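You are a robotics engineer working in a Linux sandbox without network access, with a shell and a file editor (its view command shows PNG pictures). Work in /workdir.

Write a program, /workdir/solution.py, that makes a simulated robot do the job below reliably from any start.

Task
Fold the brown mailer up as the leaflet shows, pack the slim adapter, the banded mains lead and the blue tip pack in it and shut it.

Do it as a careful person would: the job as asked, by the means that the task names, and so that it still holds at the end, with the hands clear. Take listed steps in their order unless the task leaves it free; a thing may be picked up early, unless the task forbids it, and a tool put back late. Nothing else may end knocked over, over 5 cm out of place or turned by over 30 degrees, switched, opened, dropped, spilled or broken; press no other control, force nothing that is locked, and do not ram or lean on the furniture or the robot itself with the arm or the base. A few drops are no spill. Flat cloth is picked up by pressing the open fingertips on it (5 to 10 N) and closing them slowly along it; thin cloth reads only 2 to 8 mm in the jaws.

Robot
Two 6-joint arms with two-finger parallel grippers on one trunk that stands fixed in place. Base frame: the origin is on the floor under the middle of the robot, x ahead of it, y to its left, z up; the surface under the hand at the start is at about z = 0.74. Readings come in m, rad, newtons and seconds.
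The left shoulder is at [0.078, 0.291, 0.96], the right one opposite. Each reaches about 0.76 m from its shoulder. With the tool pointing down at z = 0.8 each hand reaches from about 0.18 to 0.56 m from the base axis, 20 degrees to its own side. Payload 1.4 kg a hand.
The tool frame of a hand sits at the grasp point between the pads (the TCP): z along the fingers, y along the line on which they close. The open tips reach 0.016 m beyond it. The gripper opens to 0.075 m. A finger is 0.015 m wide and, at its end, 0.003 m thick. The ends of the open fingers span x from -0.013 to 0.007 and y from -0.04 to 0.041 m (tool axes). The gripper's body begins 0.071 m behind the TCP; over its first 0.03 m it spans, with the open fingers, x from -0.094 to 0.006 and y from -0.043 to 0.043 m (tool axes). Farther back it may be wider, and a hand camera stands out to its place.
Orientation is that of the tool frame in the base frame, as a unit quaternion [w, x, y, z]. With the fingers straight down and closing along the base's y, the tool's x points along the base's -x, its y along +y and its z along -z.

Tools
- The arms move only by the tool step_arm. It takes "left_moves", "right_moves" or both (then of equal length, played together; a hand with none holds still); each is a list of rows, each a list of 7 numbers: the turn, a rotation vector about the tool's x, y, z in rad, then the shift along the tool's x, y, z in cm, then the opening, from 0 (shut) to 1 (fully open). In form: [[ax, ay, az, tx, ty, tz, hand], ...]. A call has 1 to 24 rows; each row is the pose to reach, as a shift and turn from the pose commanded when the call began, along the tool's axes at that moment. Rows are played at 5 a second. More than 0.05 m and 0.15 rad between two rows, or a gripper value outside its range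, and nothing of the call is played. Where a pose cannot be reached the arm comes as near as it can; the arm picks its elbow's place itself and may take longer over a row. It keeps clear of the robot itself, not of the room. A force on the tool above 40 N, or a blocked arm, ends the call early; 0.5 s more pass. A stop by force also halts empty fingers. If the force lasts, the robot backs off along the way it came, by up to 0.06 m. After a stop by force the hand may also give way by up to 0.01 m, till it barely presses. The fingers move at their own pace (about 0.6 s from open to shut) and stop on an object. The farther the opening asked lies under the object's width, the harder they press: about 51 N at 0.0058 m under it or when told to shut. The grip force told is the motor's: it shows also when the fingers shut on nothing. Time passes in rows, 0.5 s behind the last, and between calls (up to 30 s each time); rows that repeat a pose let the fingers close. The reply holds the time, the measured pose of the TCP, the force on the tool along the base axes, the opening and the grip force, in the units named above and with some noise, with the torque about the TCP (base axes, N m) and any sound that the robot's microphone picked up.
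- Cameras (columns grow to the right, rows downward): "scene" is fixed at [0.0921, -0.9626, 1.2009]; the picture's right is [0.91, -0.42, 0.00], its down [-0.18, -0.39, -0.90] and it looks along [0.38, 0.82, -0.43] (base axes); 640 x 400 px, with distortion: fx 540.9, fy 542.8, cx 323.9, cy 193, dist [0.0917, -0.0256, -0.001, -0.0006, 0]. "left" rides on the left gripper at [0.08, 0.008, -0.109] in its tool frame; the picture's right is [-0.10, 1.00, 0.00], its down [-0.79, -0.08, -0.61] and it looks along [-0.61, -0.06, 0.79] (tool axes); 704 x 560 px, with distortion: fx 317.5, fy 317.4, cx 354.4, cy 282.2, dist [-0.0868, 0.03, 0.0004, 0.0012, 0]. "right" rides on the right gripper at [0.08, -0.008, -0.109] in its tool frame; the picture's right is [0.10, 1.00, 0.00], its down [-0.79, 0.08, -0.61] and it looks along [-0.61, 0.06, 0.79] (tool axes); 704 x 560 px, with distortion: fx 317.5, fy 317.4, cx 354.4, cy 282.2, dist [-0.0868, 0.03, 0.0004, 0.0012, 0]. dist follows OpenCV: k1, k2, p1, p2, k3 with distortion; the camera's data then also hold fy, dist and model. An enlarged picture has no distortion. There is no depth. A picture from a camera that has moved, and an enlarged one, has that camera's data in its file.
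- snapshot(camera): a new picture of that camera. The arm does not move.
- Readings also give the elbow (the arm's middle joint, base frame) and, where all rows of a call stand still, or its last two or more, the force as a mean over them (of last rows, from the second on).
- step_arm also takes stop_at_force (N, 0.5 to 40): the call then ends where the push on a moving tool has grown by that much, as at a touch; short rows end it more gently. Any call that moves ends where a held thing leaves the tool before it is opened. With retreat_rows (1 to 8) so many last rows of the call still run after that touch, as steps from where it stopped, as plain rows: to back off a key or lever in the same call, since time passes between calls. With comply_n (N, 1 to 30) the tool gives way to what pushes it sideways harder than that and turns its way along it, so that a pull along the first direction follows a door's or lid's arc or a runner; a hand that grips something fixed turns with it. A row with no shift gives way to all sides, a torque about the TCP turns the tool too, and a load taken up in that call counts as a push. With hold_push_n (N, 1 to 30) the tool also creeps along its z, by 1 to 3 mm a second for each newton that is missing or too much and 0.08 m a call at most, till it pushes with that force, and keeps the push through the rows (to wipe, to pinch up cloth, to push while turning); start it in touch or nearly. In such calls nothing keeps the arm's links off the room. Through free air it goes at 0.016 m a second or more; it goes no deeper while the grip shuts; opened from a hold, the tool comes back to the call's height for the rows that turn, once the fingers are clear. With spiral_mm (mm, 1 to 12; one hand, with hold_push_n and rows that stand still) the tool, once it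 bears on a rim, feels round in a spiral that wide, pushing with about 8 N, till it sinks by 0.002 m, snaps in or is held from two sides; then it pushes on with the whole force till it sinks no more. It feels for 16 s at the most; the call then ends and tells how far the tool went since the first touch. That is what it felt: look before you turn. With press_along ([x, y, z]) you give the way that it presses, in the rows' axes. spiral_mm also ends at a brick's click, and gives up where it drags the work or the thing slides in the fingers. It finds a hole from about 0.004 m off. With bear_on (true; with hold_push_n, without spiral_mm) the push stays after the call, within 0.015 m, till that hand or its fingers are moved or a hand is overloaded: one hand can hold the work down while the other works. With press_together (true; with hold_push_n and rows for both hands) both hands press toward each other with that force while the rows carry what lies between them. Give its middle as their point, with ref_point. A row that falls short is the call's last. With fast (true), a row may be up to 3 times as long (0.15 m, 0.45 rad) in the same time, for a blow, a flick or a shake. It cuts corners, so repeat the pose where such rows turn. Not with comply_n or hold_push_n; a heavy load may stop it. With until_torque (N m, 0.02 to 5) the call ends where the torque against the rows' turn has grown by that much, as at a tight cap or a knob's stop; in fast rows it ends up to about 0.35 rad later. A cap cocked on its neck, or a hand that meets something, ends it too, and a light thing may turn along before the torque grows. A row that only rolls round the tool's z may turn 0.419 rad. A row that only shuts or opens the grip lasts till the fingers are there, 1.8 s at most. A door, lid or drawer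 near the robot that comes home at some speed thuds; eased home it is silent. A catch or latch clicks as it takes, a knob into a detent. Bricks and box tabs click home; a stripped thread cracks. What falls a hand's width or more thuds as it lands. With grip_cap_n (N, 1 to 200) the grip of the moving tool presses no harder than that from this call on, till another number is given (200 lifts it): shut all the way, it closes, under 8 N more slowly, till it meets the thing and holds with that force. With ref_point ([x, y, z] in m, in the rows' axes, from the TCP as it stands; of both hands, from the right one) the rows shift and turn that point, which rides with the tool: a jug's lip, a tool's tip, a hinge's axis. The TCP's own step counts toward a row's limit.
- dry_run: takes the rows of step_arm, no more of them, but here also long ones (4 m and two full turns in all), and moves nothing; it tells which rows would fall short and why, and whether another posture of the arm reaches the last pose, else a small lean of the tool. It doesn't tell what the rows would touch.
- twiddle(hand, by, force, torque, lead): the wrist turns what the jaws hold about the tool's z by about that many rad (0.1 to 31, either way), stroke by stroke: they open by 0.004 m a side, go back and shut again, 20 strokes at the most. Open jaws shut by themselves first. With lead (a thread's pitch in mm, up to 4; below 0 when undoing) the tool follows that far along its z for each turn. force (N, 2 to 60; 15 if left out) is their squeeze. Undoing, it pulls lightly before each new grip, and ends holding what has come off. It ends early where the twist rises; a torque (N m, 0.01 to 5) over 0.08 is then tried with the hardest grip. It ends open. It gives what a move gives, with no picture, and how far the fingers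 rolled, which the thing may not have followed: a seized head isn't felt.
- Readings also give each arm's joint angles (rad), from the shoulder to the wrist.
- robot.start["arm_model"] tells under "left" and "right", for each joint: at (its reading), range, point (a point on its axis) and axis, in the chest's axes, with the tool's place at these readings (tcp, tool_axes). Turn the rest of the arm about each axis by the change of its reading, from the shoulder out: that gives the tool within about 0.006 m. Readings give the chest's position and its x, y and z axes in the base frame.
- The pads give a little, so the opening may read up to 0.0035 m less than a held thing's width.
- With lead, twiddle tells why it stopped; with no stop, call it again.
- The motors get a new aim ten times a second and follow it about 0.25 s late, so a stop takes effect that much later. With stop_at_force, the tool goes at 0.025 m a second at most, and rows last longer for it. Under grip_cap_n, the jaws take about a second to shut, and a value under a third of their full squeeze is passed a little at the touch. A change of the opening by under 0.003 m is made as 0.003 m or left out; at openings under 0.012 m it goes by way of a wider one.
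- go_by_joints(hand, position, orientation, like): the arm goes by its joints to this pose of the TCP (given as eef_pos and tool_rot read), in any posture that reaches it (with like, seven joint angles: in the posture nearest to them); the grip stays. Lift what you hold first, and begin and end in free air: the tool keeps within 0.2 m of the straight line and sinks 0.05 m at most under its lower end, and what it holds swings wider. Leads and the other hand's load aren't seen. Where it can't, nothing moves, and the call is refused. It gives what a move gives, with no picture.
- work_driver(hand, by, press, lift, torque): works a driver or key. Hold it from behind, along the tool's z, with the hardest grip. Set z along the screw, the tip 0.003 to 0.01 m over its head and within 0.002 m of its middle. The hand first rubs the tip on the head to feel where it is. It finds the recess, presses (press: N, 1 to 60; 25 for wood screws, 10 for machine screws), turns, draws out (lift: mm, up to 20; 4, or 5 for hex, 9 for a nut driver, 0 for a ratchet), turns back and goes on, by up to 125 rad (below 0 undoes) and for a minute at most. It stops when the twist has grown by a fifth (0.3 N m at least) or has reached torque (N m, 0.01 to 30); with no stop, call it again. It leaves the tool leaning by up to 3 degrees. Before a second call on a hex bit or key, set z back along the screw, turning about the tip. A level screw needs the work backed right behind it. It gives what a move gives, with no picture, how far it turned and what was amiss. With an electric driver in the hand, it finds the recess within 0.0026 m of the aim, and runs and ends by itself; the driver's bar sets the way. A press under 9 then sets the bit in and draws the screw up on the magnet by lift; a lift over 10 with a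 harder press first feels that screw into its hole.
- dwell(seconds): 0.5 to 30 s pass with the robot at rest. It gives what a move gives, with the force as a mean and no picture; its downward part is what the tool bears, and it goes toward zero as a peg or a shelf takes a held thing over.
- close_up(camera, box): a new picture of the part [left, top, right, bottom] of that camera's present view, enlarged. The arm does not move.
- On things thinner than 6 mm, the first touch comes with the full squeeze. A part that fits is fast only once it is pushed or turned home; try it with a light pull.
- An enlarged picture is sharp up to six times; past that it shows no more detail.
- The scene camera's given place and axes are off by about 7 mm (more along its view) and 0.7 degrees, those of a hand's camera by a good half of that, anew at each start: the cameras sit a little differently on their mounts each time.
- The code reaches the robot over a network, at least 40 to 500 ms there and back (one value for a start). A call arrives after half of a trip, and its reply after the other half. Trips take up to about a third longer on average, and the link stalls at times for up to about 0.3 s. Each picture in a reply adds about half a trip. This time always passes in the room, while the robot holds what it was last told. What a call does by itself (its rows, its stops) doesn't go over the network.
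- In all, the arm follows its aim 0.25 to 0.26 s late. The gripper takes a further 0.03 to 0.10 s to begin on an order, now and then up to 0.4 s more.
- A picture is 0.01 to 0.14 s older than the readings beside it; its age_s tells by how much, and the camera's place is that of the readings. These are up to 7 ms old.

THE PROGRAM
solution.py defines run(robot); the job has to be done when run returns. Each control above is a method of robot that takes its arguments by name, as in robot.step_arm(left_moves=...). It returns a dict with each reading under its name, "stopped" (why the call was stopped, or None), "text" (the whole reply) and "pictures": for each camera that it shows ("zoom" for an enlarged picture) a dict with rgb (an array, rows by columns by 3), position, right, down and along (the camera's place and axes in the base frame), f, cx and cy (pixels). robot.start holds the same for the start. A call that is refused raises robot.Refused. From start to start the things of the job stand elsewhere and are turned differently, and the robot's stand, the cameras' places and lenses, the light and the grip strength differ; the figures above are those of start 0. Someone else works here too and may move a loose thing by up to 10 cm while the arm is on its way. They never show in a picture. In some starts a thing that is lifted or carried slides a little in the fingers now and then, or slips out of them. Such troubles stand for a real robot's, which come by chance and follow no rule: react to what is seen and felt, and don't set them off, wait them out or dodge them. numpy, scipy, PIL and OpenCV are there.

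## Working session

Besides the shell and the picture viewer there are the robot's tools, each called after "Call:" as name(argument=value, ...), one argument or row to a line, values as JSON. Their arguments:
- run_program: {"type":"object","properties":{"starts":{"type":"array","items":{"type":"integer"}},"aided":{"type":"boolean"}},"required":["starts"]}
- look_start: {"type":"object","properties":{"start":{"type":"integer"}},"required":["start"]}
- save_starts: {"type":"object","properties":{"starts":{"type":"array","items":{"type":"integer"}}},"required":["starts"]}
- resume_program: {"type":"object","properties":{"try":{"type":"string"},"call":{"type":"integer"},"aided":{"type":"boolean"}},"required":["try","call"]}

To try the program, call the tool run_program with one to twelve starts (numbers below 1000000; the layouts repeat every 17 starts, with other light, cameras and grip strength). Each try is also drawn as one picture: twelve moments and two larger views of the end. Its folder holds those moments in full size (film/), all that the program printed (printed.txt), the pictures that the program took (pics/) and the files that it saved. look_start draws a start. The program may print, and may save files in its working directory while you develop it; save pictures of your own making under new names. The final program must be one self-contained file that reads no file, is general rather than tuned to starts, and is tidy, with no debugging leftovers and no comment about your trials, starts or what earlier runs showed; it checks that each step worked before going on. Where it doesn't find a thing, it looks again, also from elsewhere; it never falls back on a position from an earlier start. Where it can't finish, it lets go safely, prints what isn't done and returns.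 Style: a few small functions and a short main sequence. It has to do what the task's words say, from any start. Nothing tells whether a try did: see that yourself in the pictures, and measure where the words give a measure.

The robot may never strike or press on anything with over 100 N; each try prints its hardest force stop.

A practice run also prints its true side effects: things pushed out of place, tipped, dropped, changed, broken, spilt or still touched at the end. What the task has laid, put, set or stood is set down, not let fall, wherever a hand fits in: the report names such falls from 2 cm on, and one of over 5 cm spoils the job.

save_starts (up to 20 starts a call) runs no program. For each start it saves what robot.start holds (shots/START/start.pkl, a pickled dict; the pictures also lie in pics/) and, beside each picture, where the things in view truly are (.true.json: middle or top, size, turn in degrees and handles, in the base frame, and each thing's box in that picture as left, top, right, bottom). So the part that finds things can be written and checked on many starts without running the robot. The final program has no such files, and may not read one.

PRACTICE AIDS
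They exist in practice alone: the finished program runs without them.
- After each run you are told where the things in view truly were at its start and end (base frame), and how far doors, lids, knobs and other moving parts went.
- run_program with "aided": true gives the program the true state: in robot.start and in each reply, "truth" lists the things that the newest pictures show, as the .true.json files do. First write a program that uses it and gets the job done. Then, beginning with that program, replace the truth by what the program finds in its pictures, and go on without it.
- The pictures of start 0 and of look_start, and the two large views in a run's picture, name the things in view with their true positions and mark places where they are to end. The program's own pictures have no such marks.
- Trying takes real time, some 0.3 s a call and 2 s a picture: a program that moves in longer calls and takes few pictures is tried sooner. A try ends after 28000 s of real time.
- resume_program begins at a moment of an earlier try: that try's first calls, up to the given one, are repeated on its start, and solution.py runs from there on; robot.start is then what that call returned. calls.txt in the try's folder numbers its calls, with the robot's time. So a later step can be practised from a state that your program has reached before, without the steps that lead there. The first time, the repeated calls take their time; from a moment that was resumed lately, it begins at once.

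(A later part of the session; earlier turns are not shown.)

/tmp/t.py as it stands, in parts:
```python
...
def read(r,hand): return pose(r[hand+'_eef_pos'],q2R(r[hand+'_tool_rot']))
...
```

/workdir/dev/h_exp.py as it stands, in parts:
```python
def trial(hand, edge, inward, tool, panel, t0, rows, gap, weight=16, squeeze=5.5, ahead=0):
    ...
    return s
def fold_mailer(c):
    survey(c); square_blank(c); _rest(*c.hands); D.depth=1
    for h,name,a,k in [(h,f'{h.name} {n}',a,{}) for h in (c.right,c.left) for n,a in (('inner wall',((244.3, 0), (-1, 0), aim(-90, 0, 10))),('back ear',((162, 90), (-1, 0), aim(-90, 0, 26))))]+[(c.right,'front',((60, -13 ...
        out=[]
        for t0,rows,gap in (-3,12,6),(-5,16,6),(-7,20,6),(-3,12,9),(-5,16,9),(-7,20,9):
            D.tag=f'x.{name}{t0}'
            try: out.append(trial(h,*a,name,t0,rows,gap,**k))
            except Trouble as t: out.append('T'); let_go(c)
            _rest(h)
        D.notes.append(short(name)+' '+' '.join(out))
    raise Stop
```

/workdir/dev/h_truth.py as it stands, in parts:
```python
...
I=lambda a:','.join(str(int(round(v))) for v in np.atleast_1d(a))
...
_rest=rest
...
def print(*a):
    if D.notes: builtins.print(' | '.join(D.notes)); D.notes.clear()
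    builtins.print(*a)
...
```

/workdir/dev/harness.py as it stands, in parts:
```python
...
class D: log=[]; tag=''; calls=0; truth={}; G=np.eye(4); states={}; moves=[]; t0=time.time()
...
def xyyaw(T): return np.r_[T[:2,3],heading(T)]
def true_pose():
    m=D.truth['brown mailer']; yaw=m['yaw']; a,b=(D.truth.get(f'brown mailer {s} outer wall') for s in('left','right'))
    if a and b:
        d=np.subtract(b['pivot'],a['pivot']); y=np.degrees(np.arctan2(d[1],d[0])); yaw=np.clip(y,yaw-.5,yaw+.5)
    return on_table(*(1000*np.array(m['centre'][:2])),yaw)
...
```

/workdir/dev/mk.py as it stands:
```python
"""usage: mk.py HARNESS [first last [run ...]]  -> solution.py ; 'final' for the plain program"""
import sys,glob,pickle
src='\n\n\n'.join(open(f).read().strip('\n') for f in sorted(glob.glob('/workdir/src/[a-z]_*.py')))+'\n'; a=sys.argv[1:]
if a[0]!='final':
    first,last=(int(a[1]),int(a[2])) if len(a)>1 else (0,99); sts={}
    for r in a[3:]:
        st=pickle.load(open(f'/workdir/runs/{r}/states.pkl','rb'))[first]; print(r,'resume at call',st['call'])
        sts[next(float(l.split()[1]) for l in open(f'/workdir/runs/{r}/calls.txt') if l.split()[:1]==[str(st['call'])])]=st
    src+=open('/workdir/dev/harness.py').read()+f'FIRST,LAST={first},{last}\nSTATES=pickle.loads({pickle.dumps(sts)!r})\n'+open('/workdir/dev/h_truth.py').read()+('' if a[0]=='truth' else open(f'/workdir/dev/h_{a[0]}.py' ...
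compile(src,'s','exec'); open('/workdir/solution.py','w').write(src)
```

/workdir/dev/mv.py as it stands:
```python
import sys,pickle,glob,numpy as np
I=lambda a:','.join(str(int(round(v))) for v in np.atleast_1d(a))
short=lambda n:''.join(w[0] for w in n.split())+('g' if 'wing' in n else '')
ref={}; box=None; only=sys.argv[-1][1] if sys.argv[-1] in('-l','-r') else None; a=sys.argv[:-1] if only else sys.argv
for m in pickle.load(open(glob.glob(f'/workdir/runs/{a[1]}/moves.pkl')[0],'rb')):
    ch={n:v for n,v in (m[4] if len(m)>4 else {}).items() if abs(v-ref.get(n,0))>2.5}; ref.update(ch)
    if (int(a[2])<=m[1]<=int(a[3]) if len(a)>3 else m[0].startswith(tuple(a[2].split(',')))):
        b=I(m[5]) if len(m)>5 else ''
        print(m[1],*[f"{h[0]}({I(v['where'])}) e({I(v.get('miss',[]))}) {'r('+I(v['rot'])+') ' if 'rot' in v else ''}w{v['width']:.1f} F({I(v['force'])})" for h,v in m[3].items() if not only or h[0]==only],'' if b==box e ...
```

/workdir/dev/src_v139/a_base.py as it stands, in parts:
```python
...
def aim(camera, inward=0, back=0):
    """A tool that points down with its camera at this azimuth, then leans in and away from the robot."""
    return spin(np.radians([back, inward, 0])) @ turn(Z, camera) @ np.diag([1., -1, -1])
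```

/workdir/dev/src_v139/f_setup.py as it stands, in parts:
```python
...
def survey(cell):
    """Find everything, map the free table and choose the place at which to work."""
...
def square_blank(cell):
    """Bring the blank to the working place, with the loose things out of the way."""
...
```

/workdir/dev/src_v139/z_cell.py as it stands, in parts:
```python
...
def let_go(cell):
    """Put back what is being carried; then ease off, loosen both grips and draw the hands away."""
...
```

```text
truly, at the start (base frame, m): brown mailer middle [0.426, -0.01, 0.741], turned -45.0 degrees; slim adapter middle [0.343, 0.263, 0.753], turned -17.0 degrees; brown mailer inside top [0.429, -0.007, 0.743], turned -45.0 degrees; banded mains lead middle [0.522, 0.371, 0.749], turned 173.0 degrees; blue tip pack middle [0.39, -0.286, 0.749], turned 1.0 degrees; brown mailer front wall middle [0.356, -0.079, 0.741], turned to 0.0 degrees (shut 90.0, open 0.0); brown mailer left inner wall middle [0.277, 0.141, 0.741], turned to 0.0 degrees (shut 90.0, open 0.0); brown mailer left back ear middle [0.404, 0.15, 0.741], turned to 0.0 degrees (shut 90.0, open 0.0); brown mailer left wall top middle [0.303, 0.115, 0.741], turned to 0.0 degrees (shut 90.0, open 0.0); brown mailer left front ear middle [0.266, 0.014, 0.741], turned to -0.0 degrees (shut 90.0, open 0.0); brown mailer left outer wall middle [0.329, 0.088, 0.741], turned to 0.0 degrees (shut 90.0, open 0.0); brown mailer right front ear middle [0.447, -0.17, 0.741], turned to -0.0 degrees (shut 90.0, open 0.0); brown mailer left lid wing middle [0.482, 0.211, 0.741], turned to 0.0 degrees (shut 90.0, open 0.0); brown mailer right outer wall middle [0.522, -0.108, 0.741], turned to 0.0 degrees (shut 90.0, open 0.0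); brown mailer back wall middle [0.496, 0.059, 0.741], turned to -0.0 degrees (shut 90.0, open 0.0); brown mailer right wall top middle [0.549, -0.134, 0.741], turned to 0.0 degrees (shut 90.0, open 0.0)
truly, at the end (base frame, m): brown mailer middle [0.389, 0.009, 0.742], turned -91.0 degrees; slim adapter middle [0.357, 0.447, 0.753], turned 91.0 degrees; brown mailer inside top [0.393, 0.009, 0.743], turned -91.0 degrees; banded mains lead middle [0.547, 0.332, 0.749], turned 91.0 degrees; blue tip pack middle [0.438, -0.46, 0.749], turned -2.0 degrees; brown mailer left wall top middle [0.392, 0.183, 0.742], turned to -0.6 degrees (shut 90.0, open 0.0); brown mailer left outer wall middle [0.391, 0.146, 0.742], turned to 0.1 degrees (shut 90.0, open 0.0); brown mailer right inner wall middle [0.386, -0.203, 0.742], turned to 2.0 degrees (shut 90.0, open 0.0); brown mailer left inner wall middle [0.393, 0.22, 0.742], turned to 0.8 degrees (shut 90.0, open 0.0); brown mailer right wall top middle [0.387, -0.166, 0.742], turned to -0.8 degrees (shut 90.0, open 0.0); brown mailer left front ear middle [0.295, 0.139, 0.742], turned to 0.2 degrees (shut 90.0, open 0.0); brown mailer right outer wall middle [0.387, -0.129, 0.742], turned to 0.1 degrees (shut 90.0, open 0.0); brown mailer right front ear middle [0.291, -0.119, 0.742], turned to 0.5 degrees (shut 90.0, open 0.0); brown mailer left back ear middle [0.488, 0.136, 0.744], turned to 4.7 degrees (shut 90.0, open 0.0); brown mailer right back ear middle [0.484, -0.121, 0.744], turned to 4.8 degrees (shut 90.0, open 0.0); brown mailer front wall middle [0.292, 0.01, 0.742], turned to 0.1 degrees (shut 90.0, open 0.0)
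truly, parts that move: brown mailer front wall turns from 90 (shut) to 0 (open) degrees: 0 at the start, 0 to 15.9 on the way, 0.1 at the end; brown mailer left inner wall turns from 90 (shut) to 0 (open) degrees: 0 at the start, -0.1 to 15.7 on the way, 0.8 at the end; brown mailer left back ear turns from 90 (shut) to 0 (open) degrees: 0 at the start, -0.1 to 21 on the way, 4.7 at the end; brown mailer left wall top turns from 90 (shut) to 0 (open) degrees: 0 at the start, -1.1 to 4.1 on the way, -0.6 at the end; brown mailer left front ear turns from 90 (shut) to 0 (open) degrees: -0 at the start, -0 to 0.2 on the way, 0.2 at the end; brown mailer left outer wall turns from 90 (shut) to 0 (open) degrees: 0 at the start, -0.1 to 0.3 on the way, 0.1 at the end; brown mailer right front ear turns from 90 (shut) to 0 (open) degrees: -0 at the start, -0 to 0.5 on the way, 0.5 at the end; brown mailer left lid wing turns from 90 (shut) to 0 (open) degrees: 0 at the start, 0 to 0.2 on the way, 0.2 at the end
cal 0.6 | STOP 25 10 (left hand): the held thing left the tool; the comma
park: stopped in row 10 (left hand): the held thing left the tool; the commanded pose is now the measured one
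set adapter 55 0,-25,15,0 ok off -3,-1,2 tilt0 | set lead 71 180,-25,15,0 ok off -4,-1,2 tilt0 | STOP 83 5 (right hand): the held thing left the tool; the comma
park: stopped in row 5 (right hand): the held thing left the tool; the commanded pose is now the measured one
set pack 114 0,0,15,0 ok off -2,-1,-1 tilt0 | drag -27,-20,-45 | cal 0.7 | drag -6,-7,-9 | cal 0.6
station 385,0 at 390,0,-89 gauge -9,7,1 [8, 10, 10]
riw 59/58/15 62/62/16 56/56/16 62/62/16 62/62/16 39/14/2 | rbe 66/66/17 56/52/19 56/56/18 63/63/19 61/60/20 47/44/17 | liw 67/67/12 62/62/15 20/0/1 58/54/16 46/17/1 28/0/1 | lbe 67/67/18 63/63/19 56/56/17 63/59/18 61/61/21 46/32/-0 | STOP 379 4 (right hand): the force on the tool passed its limit  | f 66/65/15 61/60/16 T 62/62/14 57/37/0 9/0/0
t 765 calls 408 real 1040

start 16: the program ran to its end; ended at 718 s after 329 calls; force stops 0; side effects: none; picture: runs/142_start16/film.png
truly, at the start (base frame, m): brown mailer middle [0.239, 0.024, 0.741], turned -89.0 degrees; slim adapter middle [0.406, 0.391, 0.753], turned 133.0 degrees; brown mailer inside top [0.243, 0.024, 0.743], turned -89.0 degrees; banded mains lead middle [0.566, 0.18, 0.749], turned -178.0 degrees; blue tip pack middle [0.362, -0.246, 0.749], turned 77.0 degrees; brown mailer left back ear middle [0.333, 0.155, 0.741], turned to 0.0 degrees (shut 90.0, open 0.0); brown mailer right outer wall middle [0.242, -0.113, 0.741], turned to 0.0 degrees (shut 90.0, open 0.0); brown mailer left wall top middle [0.235, 0.199, 0.741], turned to 0.0 degrees (shut 90.0, open 0.0); brown mailer left inner wall middle [0.235, 0.236, 0.741], turned to 0.0 degrees (shut 90.0, open 0.0); brown mailer left lid wing middle [0.432, 0.146, 0.741], turned to 0.0 degrees (shut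 90.0, open 0.0); brown mailer left outer wall middle [0.236, 0.162, 0.741], turned to 0.0 degrees (shut 90.0, open 0.0); brown mailer right wall top middle [0.243, -0.151, 0.741], turned to 0.0 degrees (shut 90.0, open 0.0); brown mailer right back ear middle [0.339, -0.103, 0.741], turned to 0.0 degrees (shut 90.0, open 0.0); brown mailer right inner wall middle [0.244, -0.187, 0.741], turned to 0.0 degrees (shut 90.0, open 0.0); brown mailer right front ear middle [0.145, -0.107, 0.741], turned to -0.0 degrees (shut 90.0, open 0.0); brown mailer back wall middle [0.337, 0.026, 0.741], turned to -0.0 degrees (shut 90.0, open 0.0)
truly, at the end (base frame, m): brown mailer middle [0.371, 0.023, 0.742], turned -91.0 degrees; slim adapter middle [0.311, 0.433, 0.753], turned -119.0 degrees; brown mailer inside top [0.375, 0.023, 0.743], turned -91.0 degrees; banded mains lead middle [0.551, 0.294, 0.749], turned 122.0 degrees; blue tip pack middle [0.363, -0.418, 0.749], turned -90.0 degrees; brown mailer right wall top middle [0.369, -0.152, 0.742], turned to -0.9 degrees (shut 90.0, open 0.0); brown mailer right inner wall middle [0.369, -0.189, 0.743], turned to 2.7 degrees (shut 90.0, open 0.0); brown mailer right outer wall middle [0.37, -0.115, 0.742], turned to 0.1 degrees (shut 90.0, open 0.0); brown mailer left wall top middle [0.374, 0.198, 0.742], turned to -0.8 degrees (shut 90.0, open 0.0); brown mailer left inner wall middle [0.374, 0.235, 0.743], turned to 2.6 degrees (shut 90.0, open 0.0); brown mailer right front ear middle [0.273, -0.105, 0.742], turned to 0.4 degrees (shut 90.0, open 0.0); brown mailer left outer wall middle [0.373, 0.16, 0.742], turned to 0.1 degrees (shut 90.0, open 0.0); brown mailer left front ear middle [0.276, 0.153, 0.742],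 turned to 0.3 degrees (shut 90.0, open 0.0); brown mailer right back ear middle [0.467, -0.107, 0.744], turned to 5.2 degrees (shut 90.0, open 0.0); brown mailer left back ear middle [0.47, 0.15, 0.744], turned to 5.4 degrees (shut 90.0, open 0.0); brown mailer front wall middle [0.274, 0.024, 0.742], turned to 0.8 degrees (shut 90.0, open 0.0)
truly, parts that move: brown mailer left back ear turns from 90 (shut) to 0 (open) degrees: 0 at the start, 0 to 22.6 on the way, 5.4 at the end; brown mailer right outer wall turns from 90 (shut) to 0 (open) degrees: 0 at the start, -0.1 to 0.2 on the way, 0.1 at the end; brown mailer left wall top turns from 90 (shut) to 0 (open) degrees: 0 at the start, -1.8 to 0.8 on the way, -0.8 at the end; brown mailer left inner wall turns from 90 (shut) to 0 (open) degrees: 0 at the start, 0 to 17 on the way, 2.6 at the end; brown mailer left lid wing turns from 90 (shut) to 0 (open) degrees: 0 at the start, 0 to 0.2 on the way, 0.2 at the end; brown mailer left outer wall turns from 90 (shut) to 0 (open) degrees: 0 at the start, -0.1 to 0.3 on the way, 0.1 at the end; brown mailer right wall top turns from 90 (shut) to 0 (open) degrees: 0 at the start, -1.6 to 1 on the way, -0.9 at the end; brown mailer right back ear turns from 90 (shut) to 0 (open) degrees: 0 at the start, -0.1 to 20.7 on the way, 5.2 at the end
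cal 0.6 | set adapter 29 180,-25,15,0 ok off 7,-3,1 tilt0 | set lead 45 0,-25,15,0 ok off -3,-4,-178 tilt0 | set pack 62 0,0,15,0 ok off -4,0,0 tilt0 | drag 7,147,-1 | cal 0.8
station 380,20 at 372,19,-91 gauge -4,-2,-1 [8, 10]
riw 62/62/15 60/60/17 59/59/17 65/65/16 62/62/16 58/58/16 | rbe 64/64/17 64/63/20 56/56/17 56/56/20 61/60/21 58/57/19 | liw 62/62/16 62/62/17 57/57/16 63/63/14 64/64/16 56/41/2 | lbe 58/58/17 56/53/19 62/61/22 61/60/21 60/60/23 53/53/19 | f 65/65/15 61/61/15 35/0/0 61/61/14 58/58/15 55/35/0
t 718 calls 329 real 886
```

```bash
cd /workdir; python3 dev/mv.py 142_start31 x.front -r | awk 'NR%8>=2 && NR%8<=5'; echo; python3 dev/mv.py 142_start26 x.front -r | awk 'NR%8>=2 && NR%8<=5'; for a in "26 122 125" "31 163 166" "32 259 262" "32 308 311" "18 233 236" "18 307 310" "30 345 348" "39 377 380"; do set -- $a; echo == $a; python3 dev/mv.py 142_start$1 $2 $3 | cut -c1-110; done
```

```text
268 r(62,-105,5) e(2,-4,7) r(-1,1,0) w74.5 F(0,1,7) 
269 r(62,-106,3) e(2,-6,5) r(-1,1,0) w74.5 F(1,-1,24) 
270 r(63,-104,7) e(2,-9,5) r(-1,0,1) w60.8 F(-7,-2,22) [0,-2,-1] f6
271 r(62,-97,10) e(2,-3,3) r(-1,1,0) w47.2 F(-2,-2,19) [0,-3,-1] f0
276 r(61,-105,5) e(1,-4,7) r(-1,1,0) w74.9 F(2,1,9) 
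277 r(62,-108,3) e(2,-7,7) r(-3,1,0) w74.7 F(3,1,22) 
278 r(62,-104,7) e(2,-9,5) r(-1,0,0) w59.6 F(-6,-1,22) [0,-2,0] f6
279 r(61,-96,9) e(1,-2,2) r(-1,1,0) w43.4 F(-4,-2,21) [0,-3,0] f0
284 r(61,-103,5) e(1,-3,7) r(-1,1,1) w74.9 F(0,0,8) 
285 r(64,-107,4) e(4,-6,8) r(-4,1,0) w74.5 F(4,0,24) 
286 r(64,-105,7) e(3,-11,6) r(-1,0,0) w56.3 F(-6,-1,23) [0,-2,0] f6
287 r(62,-97,9) e(2,-3,2) r(-1,1,0) w40.0 F(-4,-3,20) [0,-3,0] f0
292 r(60,-110,5) e(0,-7,7) r(-1,1,1) w74.9 F(1,-1,9) 
293 r(61,-111,3) e(1,-7,5) r(-1,1,0) w74.9 F(0,-2,24) 
294 r(61,-95,5) e(1,3,4) r(0,1,1) w33.8 F(-2,-2,21) [0,-3,0]
295 r(58,-84,5) e(-2,14,-2) r(2,2,1) w0.0 F(0,-1,17) [0,-7,-1]
300 r(61,-108,5) e(1,-5,7) r(-1,1,0) w74.9 F(2,-1,8) 
301 r(62,-111,4) e(2,-7,7) r(-3,1,0) w74.5 F(3,0,22) 
302 r(62,-106,7) e(2,-9,5) r(-1,0,0) w59.6 F(-6,-2,23) [1,-4,-1] f6
303 r(61,-100,10) e(1,-3,3) r(-1,1,0) w47.0 F(-3,-1,18) [1,-5,-1] f0
308 r(61,-109,5) e(1,-5,7) r(-1,1,0) w74.9 F(0,0,9) 
309 r(61,-111,5) e(1,-7,9) r(-5,1,0) w74.7 F(4,0,20) 
310 r(62,-99,5) e(2,-2,4) r(-1,1,1) w32.0 F(-3,-2,21) [0,-7,-1]
311 r(61,-88,5) e(1,9,-2) r(1,1,0) w3.1 F(0,-3,17) [1,-9,-1]

267 r(63,-106,4) e(3,-5,6) r(-1,-1,0) w74.5 F(-2,0,11) 
268 r(63,-107,3) e(3,-6,5) r(-1,-1,0) w74.5 F(0,0,27) 
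269 r(63,-101,6) e(3,-7,5) r(-1,-1,0) w62.6 F(-7,0,24) [0,-1,0] f5
270 r(62,-87,7) e(2,7,0) r(1,0,0) w31.1 F(-2,-1,20) [0,-3,0] f0
275 r(64,-106,4) e(4,-5,6) r(-1,-1,0) w74.9 F(-1,0,8) 
276 r(65,-106,1) e(5,-6,4) r(0,-1,0) w74.5 F(-2,1,24) 
277 r(64,-89,5) e(4,6,3) r(1,-1,0) w38.5 F(-5,-1,22) [0,-1,0]
278 r(63,-78,5) e(3,16,-2) r(3,0,0) w12.6 F(0,-2,19) [-1,-2,0]
283 r(64,-105,4) e(4,-4,6) r(0,-1,0) w74.9 F(-2,1,8) 
284 r(65,-105,0) e(5,-5,4) r(-1,-2,0) w74.9 F(-4,1,22) 
285 r(65,-89,5) e(4,5,3) r(1,-1,0) w39.5 F(-3,-2,22) [0,-1,0]
286 r(63,-80,5) e(3,14,-2) r(3,0,0) w16.8 F(-1,-2,20) [0,-3,0]
291 r(64,-108,4) e(4,-5,6) r(-1,-1,0) w74.5 F(-1,0,9) 
292 r(65,-109,2) e(5,-5,4) r(0,-2,0) w74.2 F(-5,2,27) 
293 r(65,-102,6) e(4,-5,5) r(0,-2,1) w60.5 F(-7,-1,24) [0,-1,0] f5
294 r(64,-100,12) e(4,-3,5) r(0,-1,1) w60.2 F(-6,-1,24)  f15
299 r(64,-109,3) e(4,-5,5) r(0,-2,0) w74.9 F(0,0,10) 
300 r(65,-109,1) e(5,-6,4) r(-1,-2,0) w74.5 F(-4,0,23) 
301 r(65,-101,6) e(5,-4,4) r(0,-2,0) w59.8 F(-6,1,25)  f4
302 r(64,-91,8) e(4,6,1) r(1,-1,0) w36.7 F(-3,-2,20) [0,-1,0] f0
307 r(64,-109,4) e(4,-5,6) r(0,-2,0) w74.2 F(-1,0,10) 
308 r(65,-109,0) e(5,-6,4) r(0,-2,0) w74.2 F(-4,2,24) 
309 r(66,-102,6) e(5,-5,4) r(0,-2,1) w60.9 F(-7,-1,25) [0,-1,0] f5
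310 r(64,-91,8) e(4,6,1) r(1,-1,0) w37.4 F(-3,-1,20) [0,-2,0] f0
== 26 122 125
122 r(130,89,5) e(-1,-1,7) r(0,-1,0) w74.9 F(-2,-1,9) [0,0,0]
123 r(132,88,3) e(2,-2,5) r(0,-1,0) w74.9 F(-2,0,22) 
124 r(128,90,6) e() w67.9 F(-2,-1,6) [1,1,0]
125 l(197,-48,209) e(0,0,0) r(0,0,0) w74.9 F(0,0,0) r(128,91,7) e(1,1,1) r(0,0,0) w54.2 F(0,-1,1) [-4,1,0]
== 31 163 166
163 r(138,87,4) e(4,-3,8) r(0,-4,0) w74.5 F(-1,4,21) [0,0,0]
164 r(140,87,9) e(13,-3,7) r(-1,-3,-1) w45.2 F(-3,-3,21) [3,0,0]
165 r(142,91,11) e() w37.3 F(-2,1,5)  rbe-0
166 l(195,-51,210) e(0,0,0) r(0,0,0) w75.1 F(0,0,-1) r(140,91,12) e(-1,0,1) r(0,0,0) w27.7 F(1,2,1) 
== 32 259 262
259 l(132,90,6) e(1,0,8) r(0,0,0) w74.5 F(-3,0,10) [0,0,0]
260 l(133,88,4) e(3,-2,6) r(0,-1,0) w74.5 F(-2,0,21) 
261 l(131,90,6) e() w67.3 F(-2,0,6) [-1,1,0]
262 l(130,91,7) e(0,1,1) r(0,0,0) w58.3 F(-1,0,1) r(174,-38,213) e(0,0,0) r(0,0,0) w75.0 F(-1,-1,-1) [1,1,0]
== 32 308 311
308 r(60,-103,5) e(0,-2,7) r(0,0,0) w75.0 F(1,0,9) [0,0,0]
309 r(61,-103,3) e(1,-3,5) r(-1,0,0) w74.7 F(-1,-1,24) 
310 r(60,-100,5) e() w66.3 F(-1,-1,6) [0,-2,0]
311 l(169,-54,201) e(0,0,0) r(0,0,0) w75.0 F(0,-1,-1) r(60,-101,6) e(0,-1,1) r(0,0,0) w57.0 F(-2,-2,5) [0,1,0]
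== 18 233 236
233 l(214,-1,5) e(-1,-1,7) r(0,0,0) w74.7 F(-1,-1,9) [0,0,0]
234 l(216,-2,3) e(2,-2,8) r(0,-3,0) w74.0 F(-2,-7,31) 
235 l(221,-1,5) e() w56.0 F(0,-1,5) [-4,0,0] lwt-2
236 l(221,-1,5) e(0,0,0) r(0,0,0) w56.0 F(-3,1,5) r(163,-55,210) e(0,0,0) r(0,0,0) w74.7 F(-1,-2,-1) 
== 18 307 310
307 r(64,-105,4) e(4,-4,8) r(-2,0,0) w74.5 F(2,2,23) [0,0,0]
308 r(65,-105,6) e(5,-11,4) r(-1,-2,0) w54.5 F(-8,-1,22) [1,-1,0] f6
309 r(63,-105,11) e() w53.0 F(3,4,4) [0,-1,0] f0
310 l(186,-38,204) e(0,0,0) r(0,0,0) w75.0 F(0,0,0) r(62,-102,10) e(-1,2,-1) r(1,0,0) w41.0 F(2,2,3) [1,-3,0]
== 30 345 348
345 r(62,-109,2) e(2,-6,7) r(-4,0,0) w74.4 F(3,2,24) [0,0,0]
346 r(62,-106,5) e(2,-9,3) r(-1,-1,0) w53.4 F(-8,-2,21) [0,-2,0] f6
347 r(60,-105,10) e() w48.4 F(2,2,5) [0,-3,0] f0
348 l(181,-37,208) e(0,0,0) r(0,0,0) w75.0 F(0,0,0) r(60,-103,10) e(0,1,0) r(1,0,0) w36.4 F(3,2,1) [1,-4,0]
== 39 377 380
377 r(62,-105,4) e(2,-4,8) r(-3,1,0) w74.6 F(3,1,24) [0,0,0]
378 r(63,-104,7) e(2,-9,5) r(-1,-1,0) w57.5 F(-7,0,23) [0,-2,0] f6
379 r(61,-102,13) e() w55.1 F(0,1,5)  f0
380 l(164,-42,208) e(0,0,0) r(0,0,0) w74.6 F(-1,1,0) r(61,-100,12) e(0,2,-1) r(1,0,0) w40.8 F(2,2,0) 
```

```bash
cd /workdir; python3 - <<'E'
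s=open('dev/h_exp.py').read(); i=s.index('def fold_mailer')
s=s[:i]+'''def fold_mailer(c):
    survey(c); square_blank(c); _rest(*c.hands); D.depth=1; h=c.right
    P=[(6,8.5,20,3,-3),(2,8.5,20,3,-3),(6,11,20,3,-3),(2,11,20,3,-3),(2,14,22,4,-3),(4,11,20,5,-3),(2,11,16,5,-3),(2,11,20,3,-2),(-1,11,20,3,-3),(4,14,20,5,-3)]; out={p:[] for p in P}
    for k in range(3):
        for p in P:
            gap,S,W,a,t0=p; D.tag=f'x.{p}'
            try: out[p].append(trial(h,(60, -132), (0, 1), aim(0, 8, 0),'front',t0,12,gap,W,S,a))
            except Trouble as t: out[p].append('T'); let_go(c)
            _rest(h)
    D.notes=[n for n in D.notes if 'STOP' not in n]
    for p in P: D.notes.append(' '.join(out[p]))
    print(I(xyyaw(D.G@true_pose())))
    raise Stop
'''
open('dev/h_exp.py','w').write(s)
E
python3 dev/mk.py exp 0 7
```

```text
(no output)
```

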